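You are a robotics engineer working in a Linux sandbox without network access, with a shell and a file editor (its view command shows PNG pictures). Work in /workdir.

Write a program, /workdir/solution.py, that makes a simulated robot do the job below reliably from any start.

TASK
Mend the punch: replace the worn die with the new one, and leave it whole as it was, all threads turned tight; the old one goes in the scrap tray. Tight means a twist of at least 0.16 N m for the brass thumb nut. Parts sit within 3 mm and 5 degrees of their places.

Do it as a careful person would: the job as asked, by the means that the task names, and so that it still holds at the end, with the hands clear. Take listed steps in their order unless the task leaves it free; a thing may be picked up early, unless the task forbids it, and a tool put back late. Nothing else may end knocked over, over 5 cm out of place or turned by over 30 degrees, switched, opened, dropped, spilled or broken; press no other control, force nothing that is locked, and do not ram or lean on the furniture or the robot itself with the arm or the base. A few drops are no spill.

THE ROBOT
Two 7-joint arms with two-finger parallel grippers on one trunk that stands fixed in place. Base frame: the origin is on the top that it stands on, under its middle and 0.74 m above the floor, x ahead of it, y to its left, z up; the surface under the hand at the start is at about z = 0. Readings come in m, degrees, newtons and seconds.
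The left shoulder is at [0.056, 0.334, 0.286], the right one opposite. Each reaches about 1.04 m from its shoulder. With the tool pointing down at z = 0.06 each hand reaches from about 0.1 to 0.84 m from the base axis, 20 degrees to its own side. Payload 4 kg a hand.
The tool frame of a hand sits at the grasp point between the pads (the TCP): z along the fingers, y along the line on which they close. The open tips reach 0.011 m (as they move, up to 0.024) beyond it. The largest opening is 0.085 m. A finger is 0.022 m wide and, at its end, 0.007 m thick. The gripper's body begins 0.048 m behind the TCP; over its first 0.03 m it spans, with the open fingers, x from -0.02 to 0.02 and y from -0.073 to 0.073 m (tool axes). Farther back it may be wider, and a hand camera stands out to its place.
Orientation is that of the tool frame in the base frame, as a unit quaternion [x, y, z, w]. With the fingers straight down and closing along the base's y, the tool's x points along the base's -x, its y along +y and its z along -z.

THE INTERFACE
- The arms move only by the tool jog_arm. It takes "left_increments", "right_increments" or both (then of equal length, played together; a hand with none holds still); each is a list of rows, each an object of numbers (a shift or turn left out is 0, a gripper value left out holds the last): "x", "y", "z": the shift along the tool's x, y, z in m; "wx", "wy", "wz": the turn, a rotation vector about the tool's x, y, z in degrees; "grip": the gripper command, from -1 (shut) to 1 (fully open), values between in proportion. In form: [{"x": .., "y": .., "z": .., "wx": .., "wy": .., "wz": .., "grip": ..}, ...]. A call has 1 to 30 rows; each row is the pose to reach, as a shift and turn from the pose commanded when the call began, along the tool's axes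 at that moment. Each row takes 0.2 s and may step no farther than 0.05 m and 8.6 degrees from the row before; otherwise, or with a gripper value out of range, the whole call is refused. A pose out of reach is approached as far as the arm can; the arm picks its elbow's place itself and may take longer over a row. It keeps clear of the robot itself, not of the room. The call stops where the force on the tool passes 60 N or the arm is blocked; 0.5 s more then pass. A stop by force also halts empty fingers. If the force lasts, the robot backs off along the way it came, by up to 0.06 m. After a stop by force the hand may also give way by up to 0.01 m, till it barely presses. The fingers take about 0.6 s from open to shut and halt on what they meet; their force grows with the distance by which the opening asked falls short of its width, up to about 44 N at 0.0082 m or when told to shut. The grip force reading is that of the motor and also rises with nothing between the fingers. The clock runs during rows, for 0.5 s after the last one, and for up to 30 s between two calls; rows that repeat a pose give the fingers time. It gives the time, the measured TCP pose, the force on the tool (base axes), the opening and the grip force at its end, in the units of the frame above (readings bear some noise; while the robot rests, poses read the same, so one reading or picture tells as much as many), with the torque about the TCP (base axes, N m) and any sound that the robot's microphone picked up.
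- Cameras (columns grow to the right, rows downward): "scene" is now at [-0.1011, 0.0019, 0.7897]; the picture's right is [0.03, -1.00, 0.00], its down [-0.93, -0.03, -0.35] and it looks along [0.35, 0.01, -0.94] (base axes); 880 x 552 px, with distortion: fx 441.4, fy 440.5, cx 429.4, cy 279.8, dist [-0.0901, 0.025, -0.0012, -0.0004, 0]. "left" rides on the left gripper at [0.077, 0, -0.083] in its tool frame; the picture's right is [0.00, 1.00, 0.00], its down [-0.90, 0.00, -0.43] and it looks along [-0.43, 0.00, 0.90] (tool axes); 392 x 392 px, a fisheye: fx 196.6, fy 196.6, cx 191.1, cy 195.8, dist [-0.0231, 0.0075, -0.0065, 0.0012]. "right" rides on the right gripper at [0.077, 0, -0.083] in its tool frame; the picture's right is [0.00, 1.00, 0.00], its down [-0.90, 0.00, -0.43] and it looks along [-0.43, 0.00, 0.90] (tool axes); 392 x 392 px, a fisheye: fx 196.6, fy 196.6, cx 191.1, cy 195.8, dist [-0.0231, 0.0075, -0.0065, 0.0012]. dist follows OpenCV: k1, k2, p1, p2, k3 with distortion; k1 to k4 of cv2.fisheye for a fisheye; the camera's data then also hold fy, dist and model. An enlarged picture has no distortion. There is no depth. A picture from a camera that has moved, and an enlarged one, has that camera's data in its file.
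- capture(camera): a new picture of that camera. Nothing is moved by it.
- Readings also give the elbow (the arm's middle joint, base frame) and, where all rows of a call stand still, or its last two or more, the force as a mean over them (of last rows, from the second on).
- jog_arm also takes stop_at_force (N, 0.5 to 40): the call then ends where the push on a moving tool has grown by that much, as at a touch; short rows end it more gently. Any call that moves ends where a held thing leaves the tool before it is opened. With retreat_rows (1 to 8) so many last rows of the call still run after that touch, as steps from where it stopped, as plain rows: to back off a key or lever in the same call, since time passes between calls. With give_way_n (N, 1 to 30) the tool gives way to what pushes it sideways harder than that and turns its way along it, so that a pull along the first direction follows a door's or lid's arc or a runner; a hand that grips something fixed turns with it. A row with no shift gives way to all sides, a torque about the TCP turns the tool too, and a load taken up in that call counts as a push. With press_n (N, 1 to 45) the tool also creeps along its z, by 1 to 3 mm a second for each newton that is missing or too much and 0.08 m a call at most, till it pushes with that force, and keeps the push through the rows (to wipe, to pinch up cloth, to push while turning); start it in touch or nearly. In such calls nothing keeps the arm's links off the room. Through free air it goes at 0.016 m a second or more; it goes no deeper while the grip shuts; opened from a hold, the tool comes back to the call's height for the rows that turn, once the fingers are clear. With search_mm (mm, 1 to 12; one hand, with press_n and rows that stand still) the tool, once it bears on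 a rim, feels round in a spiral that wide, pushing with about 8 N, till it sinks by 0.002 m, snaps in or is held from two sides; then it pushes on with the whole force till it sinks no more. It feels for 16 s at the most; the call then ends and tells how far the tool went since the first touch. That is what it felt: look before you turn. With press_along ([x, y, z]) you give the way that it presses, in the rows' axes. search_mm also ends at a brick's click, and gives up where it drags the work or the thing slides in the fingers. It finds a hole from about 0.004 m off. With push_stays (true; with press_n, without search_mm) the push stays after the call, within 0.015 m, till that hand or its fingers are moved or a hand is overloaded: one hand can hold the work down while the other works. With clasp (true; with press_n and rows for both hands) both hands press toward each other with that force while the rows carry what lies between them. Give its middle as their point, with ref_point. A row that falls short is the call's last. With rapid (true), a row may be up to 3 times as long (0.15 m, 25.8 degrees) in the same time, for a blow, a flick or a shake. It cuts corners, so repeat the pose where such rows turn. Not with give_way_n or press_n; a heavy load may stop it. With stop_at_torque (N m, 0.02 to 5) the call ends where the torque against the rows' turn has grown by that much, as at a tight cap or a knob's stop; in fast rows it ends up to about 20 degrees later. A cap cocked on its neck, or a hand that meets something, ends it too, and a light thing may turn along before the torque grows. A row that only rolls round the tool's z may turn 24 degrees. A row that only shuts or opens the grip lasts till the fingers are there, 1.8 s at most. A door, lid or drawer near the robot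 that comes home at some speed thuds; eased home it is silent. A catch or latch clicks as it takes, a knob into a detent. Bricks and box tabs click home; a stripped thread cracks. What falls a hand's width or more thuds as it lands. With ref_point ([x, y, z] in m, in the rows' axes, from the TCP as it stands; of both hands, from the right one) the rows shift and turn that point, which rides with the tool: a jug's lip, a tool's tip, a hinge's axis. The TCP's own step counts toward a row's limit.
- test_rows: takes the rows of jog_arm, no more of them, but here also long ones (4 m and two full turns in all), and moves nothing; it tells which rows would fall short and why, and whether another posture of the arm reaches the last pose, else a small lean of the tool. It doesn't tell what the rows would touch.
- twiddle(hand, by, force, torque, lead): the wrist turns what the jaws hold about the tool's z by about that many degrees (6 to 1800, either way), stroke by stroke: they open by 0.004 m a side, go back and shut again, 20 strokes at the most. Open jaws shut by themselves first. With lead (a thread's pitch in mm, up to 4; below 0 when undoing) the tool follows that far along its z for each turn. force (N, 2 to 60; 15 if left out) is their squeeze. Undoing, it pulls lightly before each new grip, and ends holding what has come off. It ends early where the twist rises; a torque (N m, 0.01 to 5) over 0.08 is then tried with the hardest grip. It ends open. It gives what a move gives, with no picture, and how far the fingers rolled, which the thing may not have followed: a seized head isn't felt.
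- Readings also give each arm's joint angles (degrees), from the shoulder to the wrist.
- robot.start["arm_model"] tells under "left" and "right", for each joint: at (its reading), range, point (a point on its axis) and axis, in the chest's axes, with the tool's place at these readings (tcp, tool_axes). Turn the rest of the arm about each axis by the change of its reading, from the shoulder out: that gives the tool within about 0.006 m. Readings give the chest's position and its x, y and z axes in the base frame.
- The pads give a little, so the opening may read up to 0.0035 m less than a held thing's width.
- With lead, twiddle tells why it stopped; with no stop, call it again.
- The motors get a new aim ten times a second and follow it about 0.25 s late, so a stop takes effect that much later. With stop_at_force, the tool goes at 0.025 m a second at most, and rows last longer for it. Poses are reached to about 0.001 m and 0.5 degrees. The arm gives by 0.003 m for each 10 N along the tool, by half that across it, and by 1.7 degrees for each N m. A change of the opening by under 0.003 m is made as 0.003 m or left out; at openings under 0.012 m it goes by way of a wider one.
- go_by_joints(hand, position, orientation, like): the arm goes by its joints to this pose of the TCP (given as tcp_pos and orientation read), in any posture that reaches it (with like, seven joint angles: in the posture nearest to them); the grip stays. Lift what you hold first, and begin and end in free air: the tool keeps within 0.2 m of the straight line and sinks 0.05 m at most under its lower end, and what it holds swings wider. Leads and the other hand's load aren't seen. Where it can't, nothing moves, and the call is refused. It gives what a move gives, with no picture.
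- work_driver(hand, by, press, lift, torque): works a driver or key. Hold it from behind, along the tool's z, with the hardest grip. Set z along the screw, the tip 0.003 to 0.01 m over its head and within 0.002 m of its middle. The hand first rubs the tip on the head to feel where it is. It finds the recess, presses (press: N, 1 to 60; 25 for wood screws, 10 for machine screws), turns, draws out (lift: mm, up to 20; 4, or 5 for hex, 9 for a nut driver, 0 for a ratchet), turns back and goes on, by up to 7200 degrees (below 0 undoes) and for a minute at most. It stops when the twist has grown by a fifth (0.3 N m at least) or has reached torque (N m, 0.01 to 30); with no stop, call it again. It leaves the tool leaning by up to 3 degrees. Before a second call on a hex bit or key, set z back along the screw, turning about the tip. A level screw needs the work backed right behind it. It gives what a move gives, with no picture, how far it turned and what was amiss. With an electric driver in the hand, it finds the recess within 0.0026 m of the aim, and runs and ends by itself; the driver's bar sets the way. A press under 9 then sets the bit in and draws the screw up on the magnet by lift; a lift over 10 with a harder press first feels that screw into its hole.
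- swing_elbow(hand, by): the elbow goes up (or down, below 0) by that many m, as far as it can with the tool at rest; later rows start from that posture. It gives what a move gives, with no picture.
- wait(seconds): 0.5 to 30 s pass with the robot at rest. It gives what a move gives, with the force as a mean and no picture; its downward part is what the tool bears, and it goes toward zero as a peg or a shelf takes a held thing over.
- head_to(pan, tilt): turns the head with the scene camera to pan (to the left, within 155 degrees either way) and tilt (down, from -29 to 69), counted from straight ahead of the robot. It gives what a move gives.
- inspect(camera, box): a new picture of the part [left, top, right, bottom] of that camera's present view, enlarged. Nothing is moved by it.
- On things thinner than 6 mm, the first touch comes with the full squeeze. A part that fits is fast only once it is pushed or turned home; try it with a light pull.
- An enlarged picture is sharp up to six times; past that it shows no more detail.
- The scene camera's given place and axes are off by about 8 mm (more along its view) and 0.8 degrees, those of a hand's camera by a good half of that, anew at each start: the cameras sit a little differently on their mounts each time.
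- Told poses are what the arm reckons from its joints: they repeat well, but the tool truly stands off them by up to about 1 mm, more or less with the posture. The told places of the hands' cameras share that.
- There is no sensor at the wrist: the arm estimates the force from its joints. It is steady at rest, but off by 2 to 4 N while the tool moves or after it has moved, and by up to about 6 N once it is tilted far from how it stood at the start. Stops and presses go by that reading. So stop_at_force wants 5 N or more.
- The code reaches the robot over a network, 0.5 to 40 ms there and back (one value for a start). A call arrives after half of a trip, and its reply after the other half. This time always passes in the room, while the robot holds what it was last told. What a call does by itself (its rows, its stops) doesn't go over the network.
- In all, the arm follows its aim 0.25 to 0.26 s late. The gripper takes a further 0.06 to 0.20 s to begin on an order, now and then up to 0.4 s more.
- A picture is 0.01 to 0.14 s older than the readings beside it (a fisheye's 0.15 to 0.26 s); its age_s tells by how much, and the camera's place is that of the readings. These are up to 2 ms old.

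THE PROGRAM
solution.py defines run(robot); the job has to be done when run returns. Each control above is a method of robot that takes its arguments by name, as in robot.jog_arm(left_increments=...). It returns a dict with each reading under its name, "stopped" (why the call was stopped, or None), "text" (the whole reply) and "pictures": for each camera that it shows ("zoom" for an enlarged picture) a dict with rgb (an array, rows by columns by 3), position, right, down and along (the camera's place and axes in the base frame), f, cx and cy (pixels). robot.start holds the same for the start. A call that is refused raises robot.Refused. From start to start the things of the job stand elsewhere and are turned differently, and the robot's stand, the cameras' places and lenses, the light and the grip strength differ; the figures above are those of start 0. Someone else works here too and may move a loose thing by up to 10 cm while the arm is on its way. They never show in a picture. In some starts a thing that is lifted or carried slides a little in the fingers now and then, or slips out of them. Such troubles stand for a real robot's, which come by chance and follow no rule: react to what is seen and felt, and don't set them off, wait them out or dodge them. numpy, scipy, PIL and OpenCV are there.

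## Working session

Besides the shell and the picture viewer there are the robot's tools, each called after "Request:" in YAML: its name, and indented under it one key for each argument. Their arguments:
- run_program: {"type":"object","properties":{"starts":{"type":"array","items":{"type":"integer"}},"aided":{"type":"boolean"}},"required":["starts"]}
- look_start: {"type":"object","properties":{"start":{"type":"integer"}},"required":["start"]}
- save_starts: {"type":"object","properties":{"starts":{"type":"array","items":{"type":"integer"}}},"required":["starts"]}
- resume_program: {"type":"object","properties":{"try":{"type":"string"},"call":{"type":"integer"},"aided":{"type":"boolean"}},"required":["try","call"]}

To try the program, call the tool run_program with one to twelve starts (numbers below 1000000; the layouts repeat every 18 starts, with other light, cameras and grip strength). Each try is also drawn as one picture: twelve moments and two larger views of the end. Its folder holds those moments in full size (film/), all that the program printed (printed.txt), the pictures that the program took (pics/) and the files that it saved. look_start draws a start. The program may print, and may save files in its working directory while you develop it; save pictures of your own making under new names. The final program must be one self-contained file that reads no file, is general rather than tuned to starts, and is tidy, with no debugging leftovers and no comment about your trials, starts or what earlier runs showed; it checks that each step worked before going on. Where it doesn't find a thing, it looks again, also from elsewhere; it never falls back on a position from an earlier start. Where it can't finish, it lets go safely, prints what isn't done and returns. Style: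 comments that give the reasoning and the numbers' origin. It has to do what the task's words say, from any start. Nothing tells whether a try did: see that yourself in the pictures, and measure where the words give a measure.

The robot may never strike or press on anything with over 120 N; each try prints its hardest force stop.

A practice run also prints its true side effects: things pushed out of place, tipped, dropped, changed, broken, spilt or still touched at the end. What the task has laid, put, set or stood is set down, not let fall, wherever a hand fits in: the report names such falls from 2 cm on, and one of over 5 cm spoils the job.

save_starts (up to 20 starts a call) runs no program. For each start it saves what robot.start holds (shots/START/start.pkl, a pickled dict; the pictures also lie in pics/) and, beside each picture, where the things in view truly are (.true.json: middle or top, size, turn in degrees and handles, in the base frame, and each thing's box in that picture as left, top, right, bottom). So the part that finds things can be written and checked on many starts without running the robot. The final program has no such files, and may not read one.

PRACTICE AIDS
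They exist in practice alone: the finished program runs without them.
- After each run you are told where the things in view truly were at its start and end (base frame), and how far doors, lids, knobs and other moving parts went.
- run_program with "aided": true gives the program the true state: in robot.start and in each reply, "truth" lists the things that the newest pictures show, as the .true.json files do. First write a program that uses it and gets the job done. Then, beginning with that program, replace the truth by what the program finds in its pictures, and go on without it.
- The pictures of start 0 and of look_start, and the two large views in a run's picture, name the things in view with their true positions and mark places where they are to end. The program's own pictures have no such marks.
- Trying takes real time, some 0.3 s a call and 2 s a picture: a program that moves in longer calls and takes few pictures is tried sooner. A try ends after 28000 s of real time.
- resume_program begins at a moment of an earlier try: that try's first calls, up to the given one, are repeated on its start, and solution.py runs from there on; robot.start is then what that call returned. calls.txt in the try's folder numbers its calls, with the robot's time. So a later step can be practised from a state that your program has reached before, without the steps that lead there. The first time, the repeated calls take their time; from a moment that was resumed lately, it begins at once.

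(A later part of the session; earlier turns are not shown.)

```bash
cd /workdir && ls src dev && cat dev/build.sh && wc -l src/* && cat dev/all.sh && cat dev/hooks.py dev/stage.py
```

```text
dev:
all.sh
base0.py
build.sh
core.py
ev.sh
exam.py
exam2.py
geo.py
hooks.py
last.sh
layouts.py
lg.sh
log.sh
maps.py
mc.py
mc.sh
mock.py
mont.py
patch.py
probe.py
probe2.py
replay.py
s.sh
stage.py
state.py
try_state.py
views.py

src:
a_things.py
b_vision.py
c_arm.py
d_room.py
e_scout.py
ee_thread.py
f_plan.py
g_job.py
#!/bin/bash
# build.sh [hooks]
cd /workdir; cat src/[a-z]_*.py > dev/core.py
if [ -n "$1" ]; then cat dev/core.py $(for h in "$@"; do echo dev/$h.py; done) > solution.py; else cp dev/core.py solution.py; fi
   241 src/a_things.py
   385 src/b_vision.py
   355 src/c_arm.py
   253 src/d_room.py
   250 src/e_scout.py
    85 src/ee_thread.py
   242 src/f_plan.py
   235 src/g_job.py
  2046 total
#!/bin/bash
cd /workdir; export OMP_NUM_THREADS=1; (python3 dev/mock.py 0 1 2 3 4 5 6 7 8 > /tmp/a.txt 2>&1 & python3 dev/mock.py 9 10 11 12 13 14 15 16 17 > /tmp/b.txt 2>&1; wait); cat /tmp/a.txt /tmp/b.txt | uniq -c | cut -c7-400


# ---- dev hooks
def _hook():
    import sys, pickle, time, traceback, functools
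    G = globals()
    np.set_printoptions(precision=4, suppress=True, linewidth=250)
    log = open('log.txt', 'w', buffering=1)
    S = dict(n=0, t=0.0, truth=None, depth=0, pic=0)
    KN = {id(v): k for k, v in G.items() if isinstance(v, Kind)}
    TN = dict(NUT='brass thumb nut', SPRING='red urethane spring', NEW_DIE='new die', WORN_DIE='worn die', STRIPPER='yellow stripper plate',
              HOLDER='punch holder plate', TRAY='red scrap tray')
    rec = open('views.pkl', 'wb')
    rooms = open('rooms.pkl', 'wb')

    def P(*a):
        print('%4d %6.1f ' % (S['n'], S['t']) + ' ' * S['depth'], *a, file=log)

    def tprint(*a, **k):
        if 'file' in k:
            return _print(*a, **k)
        P('PRINT', *a)
        if a[0].startswith('Stopped'): _print('%d:' % S['n'], *a)
    import builtins
    _print = builtins.print
    G['print'] = tprint
    call = Rig.call

    def logged(self, control, **k):
        r = call(self, control, **k)
        S['n'] += 1; S['t'] = r.get('time_s', S['t'])
        if r.get('pictures'):
            S['truth'] = r.get('truth'); S['pic'] = S['n']
            for p in r['pictures'].values():
                p['n'] = S['n']; p['truth'] = r.get('truth')
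        side = k.get('hand') or ('left' if 'left_increments' in k else 'right' if 'right_increments' in k else None)
        if side:
            a = self.arms[side == 'right']; rows = k.get(side + '_increments', ())
            opt = {x: y for x, y in k.items() if 'incr' not in x and x != 'hand'}
            P('.', control[:5], side[0], len(rows), opt or '', 'p', a.told_pose[:3], 'y%.1f l%.1f' % tuple(a.told_pose[3:]), 'w%.4f' % a.opening,
              'F', a.read('force').round(1), 'Tz%.2f' % a.read('torque')[2], 'J' + ','.join('%.0f' % j for j in a.read('joint angles')),
              ('STOP ' + str(r['stopped'])[:110]) if r['stopped'] else '', 'REACH' + r['text'].split('out of reach')[1].split('\n')[0][38:200] if 'out of reach' in r['text'] else '',
              ' | '.join(l for l in r['text'].split('\n') if 'sound' in l.lower() or 'heard' in l.lower()), ' | '.join(l for l in r['text'].split('\n') if not l.startswith(('left_', 'right_', 'time', 'chest', 'head'))) if control == 'twiddle' or 'search_mm' in k else '')
        return r
    Rig.call = logged

    def miss(thing, truth):
        name = TN.get(KN.get(id(thing.kind)))
        c = [t for t in truth or () if t.get('name') == name and 'centre' in t]
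        if not c:
            return ''
        cl = thing.foot + cloud(thing.kind) @ thing.axes.T; mid = (cl.min(0) + cl.max(0)) / 2
        t = min(c, key=lambda t: np.linalg.norm(t['centre'] - mid))
        return 'miss mm %s top %.1f tilt %.0f/%s' % ((1000 * (mid[:2] - t['centre'][:2])).round(1), 1000 * (cl[:, 2].max() - t['foot_top_z'][1]), thing.tipped, t.get('tilt')) + \
            ('' if thing.kind.round else ' yaw %.1f' % wrap(thing.yaw - t['yaw'], 90))

    def seeing(name):
        f = G[name]

        @functools.wraps(f)
        def w(view, thing, *a, **k):
            r = f(view, thing, *a, **k)
            kn = KN.get(id(thing.kind))
            pickle.dump(dict(f=name, pic=view.picture, spheres=view.spheres, eye=view.eye, axes=view.axes, grey=view.grey,
                             kind=kn, name=thing.name, foot=thing.foot, yaw=thing.yaw, tilt=thing.tilt, roll=thing.roll, args=a), rec); rec.flush()
            rs = r if isinstance(r, list) else [r]
            P('SEE', name, 'pic', view.picture.get('n'), thing.name, 'scores', ['%.2f' % x[0] for x in rs[:3]],
              *(('at', rs[0][1].foot, 'moved mm', (1000 * (rs[0][1].foot - thing.foot)).round(1), 'dyaw %.1f' % (rs[0][1].yaw - thing.yaw), miss(rs[0][1], view.picture.get('truth')))
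                if rs and rs[0][1] is not None else ('NONE; guess', miss(thing, view.picture.get('truth')))))
            return r
        G[name] = w
    for name in ('find_by_edges', 'find_in_hand', 'find_by_colour', 'find_fallen'):
        seeing(name)

    def step(cls, name):
        f = getattr(cls, name)

        def w(self, *a, **k):
            P('>', name, *[x.name if isinstance(x, Thing) else x.side if isinstance(x, Arm) else '' for x in a]); S['depth'] += 1
            if name == 'choose_leg':
                pickle.dump((S['n'], {t.name: (t.foot, t.yaw, t.tilt, t.roll) for t in self.room.things}), rooms); rooms.flush()
            try:
                r = f(self, *a, **k)
                if isinstance(r, Leg):
                    P('LEG', r.grip.arm.side, r.grip.lean, 'w', r.grip.width, 'top', r.grip.top(r.put[4]).round(1), 'pick', r.pick, 'put', r.put, 'onto', r.onto and r.onto.name)
                if name == 'calibrate':
                    P('MOUNT', a[0].mount, [miss(m, S['truth']) for m in a[1]])
                if name == 'examine':
                    sc, q = r; P('EXAMINED', *((q.middle, 'ypr %.0f %.0f %.0f' % (q.yaw, q.tilt, q.roll), 's%.2f' % sc, miss(q, S['truth'])) if sc > .5 else ('no %.2f' % sc, miss(a[2], S['truth']))))
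                if name == 'survey':
                    P('ROOM', [(t.name, t.foot.round(3).tolist(), round(float(t.yaw), 1)) for t in self.room.things])
                return r
            except Exception as e:
                P('! %s in %s: %s' % (type(e).__name__, name, e)); raise
            finally:
                S['depth'] -= 1
        setattr(cls, name, w)
    for name in ('survey calibrate search examine move choose_leg drag take fit set_down find_again unscrew screw_on').split():
        for cls in (Job, Scout, Planner, Pilot, Thread):
            if hasattr(cls, name):
                step(cls, name)
    if '_stage' in G:
        _stage(P, S)
    real = G['run']

    def run(robot):
        t = time.process_time()
        for p in robot.start['pictures'].values():
            p['n'] = 0; p['truth'] = robot.start.get('truth')
        tape = open('tape.pkl', 'wb')
        pickle.dump(robot.start, tape)

        class Taped:
            start, Refused = robot.start, robot.Refused

            def __getattr__(self, name):
                def f(**k):
                    try:
                        r = getattr(robot, name)(**k)
                    except robot.Refused as e:
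                        P('REFUSED', name, str(e)[:200]); pickle.dump((name, k, str(e)), tape); raise
                    pickle.dump((name, k, r), tape); tape.flush()
                    if name == 'test_rows' and 'fall short' in r['text']:
                        P('TEST', len(list(k.values())[0]), r['text'][:260].replace('\n', ' '))
                    return r
                return f
        try:
            real(Taped())
        except Exception:
            P(traceback.format_exc()); _print(traceback.format_exc()[-600:])
        _print('END sim %.0f calls %d cpu %.0f' % (S['t'], S['n'], time.process_time() - t))
    return run


_real_run = run


def run(robot):
    globals()['run'] = _real_run
    _hook()(robot)


def _stage(P, S):
    """practice only: let go of a part in mid-carry, to exercise the recovery"""
    travel = Pilot.travel
    st = {}

    def t(self, arm, goal):
        if 'rng' not in st:
            st['rng'] = np.random.default_rng(int(np.asarray(self.rig.robot.start['pictures']['scene']['rgb'], int).sum())); st['done'] = set()
        rng = st['rng']
        if arm.hold and arm.hold.part.name not in st['done'] and len(st['done']) < 5 and rng.random() < 0.4:
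            way = self.room.route(arm, arm.pose, goal, arm.opening, arm.hold)
            if way is not None and len(way) > 5:
                st['done'].add(arm.hold.part.name)
                k = int(rng.integers(1, min(len(way) - 2, 18))); tilt = float(rng.choice([0, 0, 25, 45, 55]) if arm.hold.part.kind.round else rng.choice([0, 15]))
                poses = list(way[:k]); last = way[k - 1]; n = int(abs(tilt) / 7) + 1
                end = last + np.array([0, 0, 0.012 * (tilt > 0), 0, tilt])
                if not np.isfinite(self.room.cost(arm, end[None], hand_balls(0.06), arm.hold.part))[0]:
                    end, n = last, 1
                poses += list(np.linspace(last, end, n + 1)[1:])
                poses += [w - last + end for w in way[k:k + 2]]
                rows = arm.rows(poses); rows[-2]['grip'] = grip_value(arm.hold.grip.width + 0.02)
                arm.parked = False
                print('STAGED', arm.hold.part.name, 'tilt', end[4] - last[4], end[:3].round(2))
                arm.jog(rows); self.rig.call('wait', seconds=0.5); arm.forget_aim(); arm.set_grip(0.06)
                arm.line(np.r_[arm.pose[:4], last[4]]); arm.set_grip(0); arm.check_hold()
        return travel(self, arm, goal)
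    Pilot.travel = t
```

```bash
cd /workdir && sed -i 's#src/\[a-z\]_\*.py#src/a_things.py src/b_vision.py src/c_arm.py src/d_room.py src/e_scout.py src/ee_thread.py src/f_plan.py src/g_job.py#' dev/build.sh && dev/build.sh && cat src/a_things.py src/c_arm.py
```

```text
"""Mend the punch: swap its worn die for the new one and build it up again.

The punch is a stack on two posts: die, stripper plate, two springs, holder plate and
two thumb nuts. One arm takes the stack down, parks the parts, changes the die and
builds the stack up in the leaflet's order. The other arm only helps where the first
does not reach. Sizes are those of the parts; every place comes from the pictures.

Lengths are in m, angles in degrees and places in the robot's base frame.
"""
from collections import namedtuple
from contextlib import suppress
from dataclasses import dataclass, replace
from functools import lru_cache
from itertools import chain, product

import cv2
import numpy as np
from scipy import ndimage
from scipy.optimize import least_squares
from scipy.spatial.transform import Rotation


class Trouble(Exception):
    """A step did not work; it may be worth another try."""


class Lost(Trouble):
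    """A part is not in the fingers, or not where it was left."""


class NoWay(Trouble):
    """A hand cannot get where it is needed."""


class Missed(Lost, NoWay):
    """The fingers did not get hold of a part, and may have moved it."""


class Stuck(Exception):
    """The job cannot be taken any further."""


UP = np.array([0, 0, 1.0])


def wrap(angle, period=360):
    return (angle + period / 2) % period - period / 2


def heading(vector):
    return np.degrees(np.arctan2(vector[..., 1], vector[..., 0]))


def toward(angle):
    """The level unit vector with this heading."""
    angle = np.radians(angle)
    return np.stack([np.cos(angle), np.sin(angle), np.zeros_like(angle)], -1)


def apart(a, b):
    """The distance between two places, seen from above."""
    return np.linalg.norm(a[..., :2] - b[..., :2], axis=-1)


def unit(vectors):
    return vectors / np.linalg.norm(vectors, axis=-1, keepdims=True)


def lack(room, ample):
    """A cost that grows from 0, where the room is ample, to 1 where there is none."""
    return np.maximum(1 - room / ample, 0) ** 2


def best_first(scored):
    return sorted(scored, key=lambda item: -item[0])


def cheapest_first(priced):
    return sorted((item for item in priced if np.isfinite(item[0])), key=lambda item: item[0])


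@lru_cache(4096)
def attitude(yaw, tilt, roll):
    return Rotation.from_euler("ZYX", (yaw, tilt, roll), degrees=True).as_matrix()


# ------------------------------------------------------------------------- things

# An upright block or pin in a thing's own frame: u along it, v across it, z up.
Solid = namedtuple("Solid", "u v half_u half_v radius low high colour")


def block(length, width, low, high, colour=None, u=0.0, v=0.0):
    return Solid(u, v, length / 2, width / 2, 0.0, low, high, colour)


def pin(diameter, low, high, colour=None, u=0.0):
    return Solid(u, 0.0, 0.0, 0.0, diameter / 2, low, high, colour)


def corners(solid, count=18):
    """A solid's outline in its thing's frame, counter-clockwise; a pin's as a polygon."""
    if solid.radius:
        return (solid.u, solid.v, 0) + solid.radius * toward(np.arange(count) * 360 / count)
    return (solid.u, solid.v, 0) + np.array([(1, 1, 0), (-1, 1, 0), (-1, -1, 0), (1, -1, 0)]) * (solid.half_u, solid.half_v, 0)


@dataclass(frozen=True, eq=False)
class Kind:
    solids: tuple           # the first is the main body
    margin: float = 0.003   # room that a hand leaves round it
    bores: tuple = ()       # (u, diameter) of the holes through the body
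    seat: float = 0.0       # height of its foot in the whole punch
    tips: float = 0.0       # height of the finger tips over its foot in a grip

    @property
    def body(self):
        return self.solids[0]

    @property
    def round(self):
        return self.body.radius > 0

    @property
    def reversible(self):
        """Whether it is the same either way up."""
        return len(self.solids) == 1

    @property
    def width(self):
        return 2 * (self.body.half_v + self.body.radius)

    @property
    def height(self):
        return max(solid.high for solid in self.solids)

    @property
    def waist(self):
        """The height of the body's middle."""
        return (self.body.low + self.body.high) / 2

    @property
    def extent(self):
        return max(np.hypot(abs(s.u) + s.half_u, abs(s.v) + s.half_v) + s.radius for s in self.solids)


# Sizes as measured on the parts. The finger tips stay 1.5 mm or more over whatever
# a part rests on; the die sits 8 mm deep in its pocket, so they stay higher there.
POSTS = (-0.058, 0.058)
NUT = Kind((pin(0.0293, 0.005, 0.017, "brass"), pin(0.0155, 0, 0.005)), bores=((0, 0.0086),), seat=0.096, tips=0.0035)
SPRING = Kind((pin(0.030, 0, 0.032, "red"),), bores=((0, 0.0175),), seat=0.047, tips=0.005)
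NEW_DIE = Kind((pin(0.0315, 0, 0.020, "steel"),), bores=((0, 0.013),), seat=0.016, tips=0.0095)
WORN_DIE = replace(NEW_DIE, solids=(NEW_DIE.body._replace(colour="amber"),))
STRIPPER = Kind((block(0.156, 0.044, 0, 0.010, "amber"),),
                bores=((0, 0.013), *((u, 0.0165) for u in POSTS)), seat=0.037, tips=0.0015)
KNOB = pin(0.020, 0.016, 0.044, "dark")
HOLDER = Kind((block(0.156, 0.0476, 0, 0.016, "steel"), KNOB, pin(0.012, -0.038, 0)),
              bores=tuple((u, 0.0176) for u in POSTS), seat=0.079, tips=0.0)
BASE = Kind((block(0.180, 0.093, 0, 0.024, "blue"),
             *(block(0.022, 0.030, 0, 0.007, "steel", u=u) for u in (-0.101, 0.101)),   # lugs
             *(pin(0.024, 0.024, 0.037, "steel", u=u) for u in POSTS),                  # collars
             *(pin(0.016, 0.037, 0.096, u=u) for u in POSTS),                           # posts
             *(pin(0.008, 0.096, 0.110, u=u) for u in POSTS)))                          # studs
REST = Kind((block(0.130, 0.060, 0, 0.004, "wood"),
             *(block(0.023, 0.060, 0.004, 0.045, "wood", u=u) for u in (-0.035, 0.035))), 0.006)
TRAY = Kind((block(0.140, 0.100, 0, 0.005, "red"),
             *(block(0.005, 0.100, 0.005, 0.032, "red", u=u) for u in (-0.0675, 0.0675)),
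             *(block(0.140, 0.005, 0.005, 0.032, "red", v=v) for v in (-0.0475, 0.0475))), 0.008)

# The leaflet is an A3 card, propped up like a tent: its face goes back by half its height.
LEAFLET_SLANT = 0.5
LEAFLET = Kind(tuple(block(0.420, 0.265 - 2 * LEAFLET_SLANT * z, z, z + 0.033) for z in np.arange(8) * 0.033), 0.004)

LOW = 0.2       # a fallen part may come to lie on anything lower
TALL = 0.8      # too tall to pass over: the wall, the head's mast and an arm's pedestal
WALL = Kind((block(3.0, 1.0, 0, TALL, v=0.5),), 0.02)
MAST = Kind((block(0.175, 0.060, 0, TALL, u=-0.0625),), 0.010)
MAST_FOOT = Kind((block(0.072, 0.050, 0, 0.115, u=0.036), pin(0.110, 0, 0.015, u=-0.030)), 0.010)
PEDESTAL = Kind((pin(0.092, 0, TALL),), 0.019)

# The stack from the bottom up, as the leaflet lists it: name, kind and place along the base.
STACK = (("worn die", WORN_DIE, 0.0), ("stripper plate", STRIPPER, 0.0),
         ("left spring", SPRING, POSTS[0]), ("right spring", SPRING, POSTS[1]), ("holder plate", HOLDER, 0.0),
         ("left nut", NUT, POSTS[0]), ("right nut", NUT, POSTS[1]))
WHOLE_PUNCH = Kind(BASE.solids[:1] + tuple(
    s._replace(u=u, low=s.low + kind.seat, high=s.high + kind.seat)
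    for _, kind, u in STACK[1:] for s in kind.solids if s.colour))


@dataclass(eq=False)
class Thing:
    name: str
    kind: Kind
    foot: np.ndarray        # the origin of its own frame
    yaw: float = 0.0        # the heading of its u axis
    tilt: float = 0.0       # about v, and
    roll: float = 0.0       # about u: both are 0 unless it has fallen

    @property
    def axes(self):
        return attitude(float(self.yaw), float(self.tilt), float(self.roll))

    def at(self, u=0.0, v=0.0, z=0.0):
        """Base-frame points for coordinates in the thing's own frame."""
        return self.foot + np.stack(np.broadcast_arrays(u, v, z), -1) @ self.axes.T

    @property
    def top(self):
        return self.at(z=self.kind.body.high)

    @property
    def middle(self):
        return self.at(z=self.kind.waist)

    @property
    def tipped(self):
        """The angle by which it is off upright."""
        return round(np.degrees(np.arccos(np.clip(self.axes[2, 2], -1, 1))))

    def posed(self, middle, *angles):
        """A copy with its middle there and, where given, with this yaw, tilt and roll."""
        copy = replace(self, **dict(zip(("yaw", "tilt", "roll"), angles)))
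        copy.foot = copy.foot + middle - copy.middle
        return copy

    def flipped(self):
        """A copy whose body takes up the same room, but the other way up."""
        return self.posed(self.middle, self.yaw, self.tilt, wrap(self.roll + 180))

    def take_place_of(self, other):
        self.foot, self.yaw, self.tilt, self.roll = other.foot, other.yaw, other.tilt, other.roll

    def outline(self, solid, z):
        return self.foot + (corners(solid) + z * UP) @ self.axes.T

    def beside(self, solid, points):
        """How far the points lie to the side of one of its solids."""
        offset = points[..., :2] - self.at(solid.u, solid.v)[:2]
        u = np.abs(offset @ toward(self.yaw)[:2]) - solid.half_u
        v = np.abs(offset @ toward(self.yaw + 90)[:2]) - solid.half_v
        return np.where((u > 0) & (v > 0), np.hypot(u, v), np.maximum(u, v)) - solid.radius


# ------------------------------------------------------------------------- arms

# A hand's pose is (x, y, z, yaw, lean): the TCP, the heading of the camera's side, and
# the lean about the closing line, by which the fingers point toward the camera's side.

UPPER_ARM, FOREARM, WRIST = 0.4208, 0.3143, 0.3095      # from the robot's arm model
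WIDE_OPEN = 0.085
FINGER_HALF_WIDTH = 0.011
BITE = 0.006            # by which the finger tips pass the point that they grip
CLEARANCE = 0.016       # the jaws open this much wider than a part
LOOK_HEIGHT = 0.05      # over a grip: the whole part shows between the open fingers


def tool_axes(pose):
    """The tool's x, y and z, as the columns of a matrix."""
    lean = np.radians(pose[..., 4:5])
    ahead = toward(pose[..., 3])
    return np.stack([np.cos(lean) * ahead + np.sin(lean) * UP, toward(pose[..., 3] - 90),
                     np.sin(lean) * ahead - np.cos(lean) * UP], -1)


def pose_of(place, axes):
    return np.r_[place, heading(axes[:, 1]) + 90, np.degrees(np.arcsin(axes[2, 0]))]


def raised(pose, by):
    return pose + np.array([0, 0, by, 0, 0])


def tip_depth(opening):
    """How far the finger tips stand beyond the TCP: they swing outward as they shut."""
    return np.interp(opening, (0.030, 0.045, 0.060, 0.085), (0.0236, 0.022, 0.019, 0.011))


def grip_value(opening):
    return float(np.clip(2 * opening / WIDE_OPEN - 1, -1, 1))


def hand_balls(opening, shut=None):
    """The hand as balls (x, y, z, radius in tool axes), while it goes from opening to shut."""
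    shut = shut or opening
    tip = tip_depth(shut)
    # A finger is 7 mm thick at its tip, and twice that from 6 mm up. Nothing may lie in the tips' way.
    finger = [(gap, 0.005, 0.005) for gap in np.r_[np.arange(shut, opening - 0.005, 0.025), opening]]
    finger += [(opening, 0.013, 0.0075), (opening, 0.030, 0.009)]
    balls = [(0, 0, z, 0.045) for z in (-0.12, -0.17, -0.22, -0.27, -0.31)]     # palm and wrist
    balls += [(0, y, -0.066, 0.02) for y in np.linspace(-0.054, 0.054, 5)]      # linkage
    balls += [(-0.04, 0, -0.125, 0.022), (0.05, 0, -0.17, 0.04)]                # boxes on the wrist
    balls += [(0.077, 0, -0.087, 0.022)]                                        # camera
    for side in (-1, 1):
        balls.append((0, side * (opening / 2 + 0.016), tip - 0.052, 0.016))     # knuckle
        balls += [(edge * (FINGER_HALF_WIDTH - radius), side * (gap / 2 + radius - 0.0015), tip - back, radius)
                  for edge, (gap, back, radius) in product((-1, 1), finger)]
    return np.array(balls)


def placed(balls, pose):
    """The balls' middles in the base frame, for one pose or many."""
    return pose[..., None, :3] + balls[:, :3] @ np.swapaxes(tool_axes(pose), -1, -2)


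def poses_for(points, offset, yaws, leans):
    """The hand's poses that bring an offset (in the tool's axes) to the points."""
    poses = np.zeros(np.shape(yaws) + (5,))
    poses[..., 3], poses[..., 4] = yaws, leans
    poses[..., :3] = points - tool_axes(poses) @ offset
    return poses


@dataclass(eq=False)
class Grip:
    """A way for a hand to hold a part."""
    arm: "Arm"
    width: float            # the part's, between the jaws
    lean: float             # the hand's, as it takes the part
    side: float             # the hand's yaw against the part's
    middle: np.ndarray      # the part's middle, and
    up: np.ndarray          # the way to its top, in the tool's axes
    makeshift: bool = False

    def top(self, lean):
        """The way to the part's top when the hand has this lean, and yaw 0."""
        return tool_axes(np.array([0, 0, 0, 0, lean])) @ self.up


def plain_grip(arm, kind, lean=0, side=0):
    """The grip on a part that stands upright: the fingers' lowest corner is at its tips' height."""
    bite = min((kind.body.high - kind.tips) / 2, BITE)
    up = tool_axes(np.array([0, 0, 0, 0, lean]))[2]
    contact = kind.tips + FINGER_HALF_WIDTH * abs(up[0]) - bite * up[2]
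    return Grip(arm, kind.width, lean, side, (tip_depth(kind.width) - bite) * UP - (contact - kind.waist) * up, up)


def cloud(kind):
    """Points all over a part's ends, in its own frame, so close that no post fits between."""
    points = []
    for solid in kind.solids:
        if solid.radius:
            end = np.vstack([corners(solid, 8), (solid.u, solid.v, 0)])
        else:
            end = np.array(list(product(np.linspace(-1, 1, 9), (-1, 0, 1), (0,)))) * (solid.half_u, solid.half_v, 0)
        points += [end + solid.low * UP, end + solid.high * UP]
    return np.vstack(points)


class Hold:
    """How a part sits in the hand."""

    def __init__(self, part, pose, grip):
        self.part, self.grip = part, grip
        self.unsure = grip.makeshift    # it has to be stood down and taken anew
        self.measure(part, pose)

    def measure(self, seen, pose):
        axes = tool_axes(pose)
        self.offset, self.yaw = (seen.foot - pose[:3]) @ axes, seen.yaw - pose[3]
        self.balls = np.pad(self.offset + cloud(seen.kind) @ seen.axes.T @ axes, ((0, 0), (0, 1)))

    def centre(self):
        """The jaws push a part to their middle, and a plate square to them."""
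        self.offset[1], self.yaw = 0.0, -self.grip.side

    def foot(self, pose):
        return pose[:3] + tool_axes(pose) @ self.offset


class Rig:
    """The robot, with its newest readings."""

    def __init__(self, robot):
        self.robot, self.readings = robot, dict(robot.start)
        self.arms = [Arm(self, "left"), Arm(self, "right")]

    def call(self, control, **arguments):
        try:
            reply = getattr(self.robot, control)(**arguments)
        except self.robot.Refused as refusal:
            raise NoWay(f"{control} was refused: {refusal}") from refusal
        self.readings.update(reply)
        return reply

    def view(self, picture):
        """A view that knows which parts of the picture the robot itself fills."""
        mast = np.linspace((0.045, 0, 0.085, 0.04), (-0.03, 0, 0.03, 0.06), 4)
        column = np.linspace((-0.01, 0, 0.12, 0.04), (-0.15, 0, 0.6, 0.04), 16)
        return View(picture, np.vstack([mast, column] + [arm.balls() for arm in self.arms]))

    def scene_view(self, pan):
        self.call("head_to", pan=float(pan), tilt=69.0)
        self.call("wait", seconds=0.5)
        return self.view(self.call("capture", camera="scene")["pictures"]["scene"]).balance()


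class Arm:
    def __init__(self, rig, side):
        self.rig, self.side = rig, side
        start = rig.robot.start
        self.shoulder = np.r_[start["arm_model"][side]["point"][0][:2], 0] + start["chest position"]
        self.parked = False
        self.hold = None
        self.mount = None       # how its camera is off its told place, once that is measured
        self.grey = None        # the bench's colour in its camera
        self.forget_aim()
        self.first_view, self.first_frame = View(start["pictures"][side], ()), self.frame()

    def read(self, name):
        return np.array(self.rig.readings[f"{self.side}_{name}"], float)

    @property
    def opening(self):
        return float(self.read("gripper_width"))

    def frame(self):
        return self.read("tcp_pos"), Rotation.from_quat(self.read("orientation")).as_matrix()

    @property
    def pose(self):
        """The pose last commanded."""
        return pose_of(*self.aim)

    @property
    def told_pose(self):
        return pose_of(*self.frame())

    def balls(self):
        joints = [self.shoulder * (1, 1, 0), self.shoulder, self.read("elbow"), self.wrist(self.pose)]
        links = [np.linspace(np.r_[a, radius], np.r_[b, radius], 10)
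                 for a, b, radius in zip(joints, joints[1:], (0.056, 0.065, 0.055))]
        hand = hand_balls(self.opening)
        return np.vstack(links + [np.c_[placed(hand, self.pose), hand[:, 3]]])

    # --- what the arm can reach

    def wrist(self, pose):
        return pose[..., :3] - WRIST * tool_axes(pose)[..., 2]

    def roll(self, pose):
        """About what the last joint has to turn, with the elbow up."""
        return wrap(pose[..., 3] - heading(pose[..., :3] - self.shoulder))

    def spare_reach(self, pose):
        """How far the wrist stays inside the shell that the elbow's range (2 to 145 degrees)
        allows, and outside the zone over the shoulder where the arm would have to whip round."""
        line = self.wrist(pose) - self.shoulder
        distance = np.linalg.norm(line, axis=-1)
        return np.minimum.reduce([distance - 0.243, 0.735 - distance, np.hypot(line[..., 0], line[..., 1]) - 0.17])

    def cramp(self, pose):
        """A cost near the ends of reach, and where the upper arm would tip over backward:
        from there its first joint soon runs to its end."""
        from_top = np.linalg.norm(self.wrist(pose) - self.shoulder - UPPER_ARM * UP, axis=-1)
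        return 3 * lack(self.spare_reach(pose), 0.06) + 4 * lack(from_top - FOREARM, 0.06)

    def rise_to_reach(self, pose):
        """How far a pose that is too near the shoulder has to rise to be in reach."""
        line = self.wrist(pose) - self.shoulder
        missing = 0.255 ** 2 - line[..., 0] ** 2 - line[..., 1] ** 2
        return np.where(missing > 0, np.sqrt(np.abs(missing)) - line[..., 2], 0)

    def strain(self, pose):
        """A cost that rises toward the ends of reach and roll, and is infinite at them."""
        roll = np.abs(self.roll(pose))
        return np.where((self.spare_reach(pose) > 0.012) & (roll < 152), self.cramp(pose) + (roll / 130) ** 4, np.inf)

    # --- moving

    def forget_aim(self):
        self.aim, self.sightings = self.frame(), 0

    def jog(self, rows, free=False, **options):
        """Run rows and keep track of the commanded pose, from which the next rows count.
        Each call lands about 0.6 mm off it, so readings taken in free air are averaged in."""
        reply = self.rig.call("jog_arm", **{f"{self.side}_increments": rows}, **options)
        place, axes = self.aim
        shift = axes @ [rows[-1].get(key, 0) for key in ("x", "y", "z")]
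        turn = Rotation.from_rotvec([rows[-1].get(key, 0) for key in ("wx", "wy", "wz")], degrees=True)
        place, axes = place + shift, axes @ turn.as_matrix()
        told_place, told_axes = self.frame()
        twist = Rotation.from_matrix(axes.T @ told_axes).as_rotvec()
        short = np.linalg.norm(told_place - place) > 0.004 or np.linalg.norm(twist) > np.radians(3)
        if reply["stopped"] or "out of reach" in reply["text"] or (free and short):
            self.forget_aim()
            return False
        if free:
            self.sightings += 1
            place = place + (told_place - place) / self.sightings
            axes = axes @ Rotation.from_rotvec(twist / self.sightings).as_matrix()
        self.aim = (place, axes)
        return True

    def rows(self, poses):
        place, axes = self.aim
        rows, last = [], np.zeros(3)
        for pose in poses:
            turn = Rotation.from_matrix(axes.T @ tool_axes(pose)).as_rotvec(degrees=True)
            if np.linalg.norm(turn - last) > 180:       # keep a roll going past half a turn
                turn *= 1 - 360 / np.linalg.norm(turn)
            last = turn
            values = np.r_[axes.T @ (pose[:3] - place), turn]
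            rows.append(dict(zip(("x", "y", "z", "wx", "wy", "wz"), map(float, values))))
        return rows

    def follow(self, poses, free=True, **options):
        """Go through the poses, one a row. Returns whether the hand got to the last."""
        # A stop may have left the hand leaning sideways, by more than the first row can make up.
        square = self.rows([self.pose])[0]
        off = np.linalg.norm(list(square.values()))
        if off > 1.5:
            self.jog([{key: t * value for key, value in square.items()} for t in np.linspace(0, 1, int(off / 7) + 2)[1:].tolist()])
        return all(self.jog(self.rows(poses[i:i + 30]), free, **options) for i in range(0, len(poses), 30))

    def line(self, goal, step=0.02, **options):
        """Go straight to a pose near by, by step a row."""
        start = self.pose
        change = goal - start
        change[3] = wrap(change[3])
        count = int(max(np.linalg.norm(change[:3]) / step, np.linalg.norm(change[3:]) / 7)) + 1
        return self.follow(np.linspace(start, start + change, count + 1)[1:], **options)

    def can_follow(self, ways):
        """Ask the robot itself, which also knows its own body. It takes 30 long rows."""
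        each = 26 // max(sum(len(way) > 1 for way in ways), 1)
        picked = [pose for way in ways for pose in way[::-len(way) // each][::-1]]
        try:
            reply = self.rig.robot.test_rows(**{f"{self.side}_increments": self.rows(picked)})
        except self.rig.robot.Refused:
            return False
        return "fall short" not in reply["text"]

        self.jog([{"grip": grip_value(opening)}])

    def let_go(self):
        width, self.hold = self.hold.part.kind.width, None
        self.set_grip(width + CLEARANCE)
        self.line(raised(self.pose, LOOK_HEIGHT))

    def check_hold(self):
        """Keep the held part's place up to date, and notice when it has left the fingers."""
        hold = self.hold
        if hold:
            hold.part.take_place_of(Thing("", hold.part.kind, hold.foot(self.told_pose), self.told_pose[3] + hold.yaw))
            if self.opening < hold.grip.width - 0.005:       # the pads give by up to 3.5 mm
                self.hold = None
                raise Lost(f"the {hold.part.name} is not in the fingers")

    def raise_elbow(self):
        """Rolling the hand lets the elbow wander; up, it is clear of the room and the mast."""
        line = self.wrist(self.pose) - self.shoulder
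        sideways = np.cross(line, (0, 0, 1))
        bend = np.cross(line, self.read("elbow") - self.shoulder)
        if sideways @ bend < np.cos(np.radians(30)) * np.linalg.norm(sideways) * np.linalg.norm(bend):
            self.rig.call("swing_elbow", hand=self.side, by=0.3)
            self.forget_aim()

    @property
    def twisted(self):
        """Whether the upper arm leans backward or the wrist has flipped: then joints soon run to their ends."""
        joints = self.read("joint angles")
        return joints[1] < 0 or abs(joints[2]) > 100 or joints[5] < 0

    def unwind(self):
        """Bring a parked arm into its plain posture: elbow up, and all in one upright plane."""
        place, axes = self.aim
        outward = heading(place - self.shoulder) * np.sign(self.shoulder[1])
        self.rig.call("go_by_joints", hand=self.side, position=place.tolist(),
                      orientation=Rotation.from_matrix(axes).as_quat().tolist(),
                      like=[float(-outward), 13, 0, 100, 0, 65, 0])
        self.forget_aim()

    # --- looking

    def look(self, points=None):
        """A picture from the hand's camera; with points, enlarged to just take them in."""
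        self.rig.call("wait", seconds=0.5)      # its pictures are up to 0.26 s old
        if points is None:
            picture = self.rig.call("capture", camera=self.side)["pictures"][self.side]
        else:
            # The camera rides on the hand, so the first picture tells where they will show.
            (place, axes), (first_place, first_axes) = self.frame(), self.first_frame
            self.first_view.correct(np.zeros(6) if self.mount is None else self.mount)
            where = self.first_view.pixels(first_place + (points - place) @ axes @ first_axes.T)
            size = len(self.first_view.rgb)
            half = min(np.ptp(where, axis=0).max(), size - 2) / 2
            middle = np.clip((where.min(0) + where.max(0)) / 2, half, size - 1 - half)
            box = [int(value) for value in np.r_[middle - half, middle + half]]
            picture = self.rig.call("inspect", camera=self.side, box=box)["pictures"]["zoom"]
        view = self.rig.view(picture)
        if self.mount is not None:
            view.correct(self.mount)
        if self.grey is not None:
            view.grey = self.grey
        return view
```

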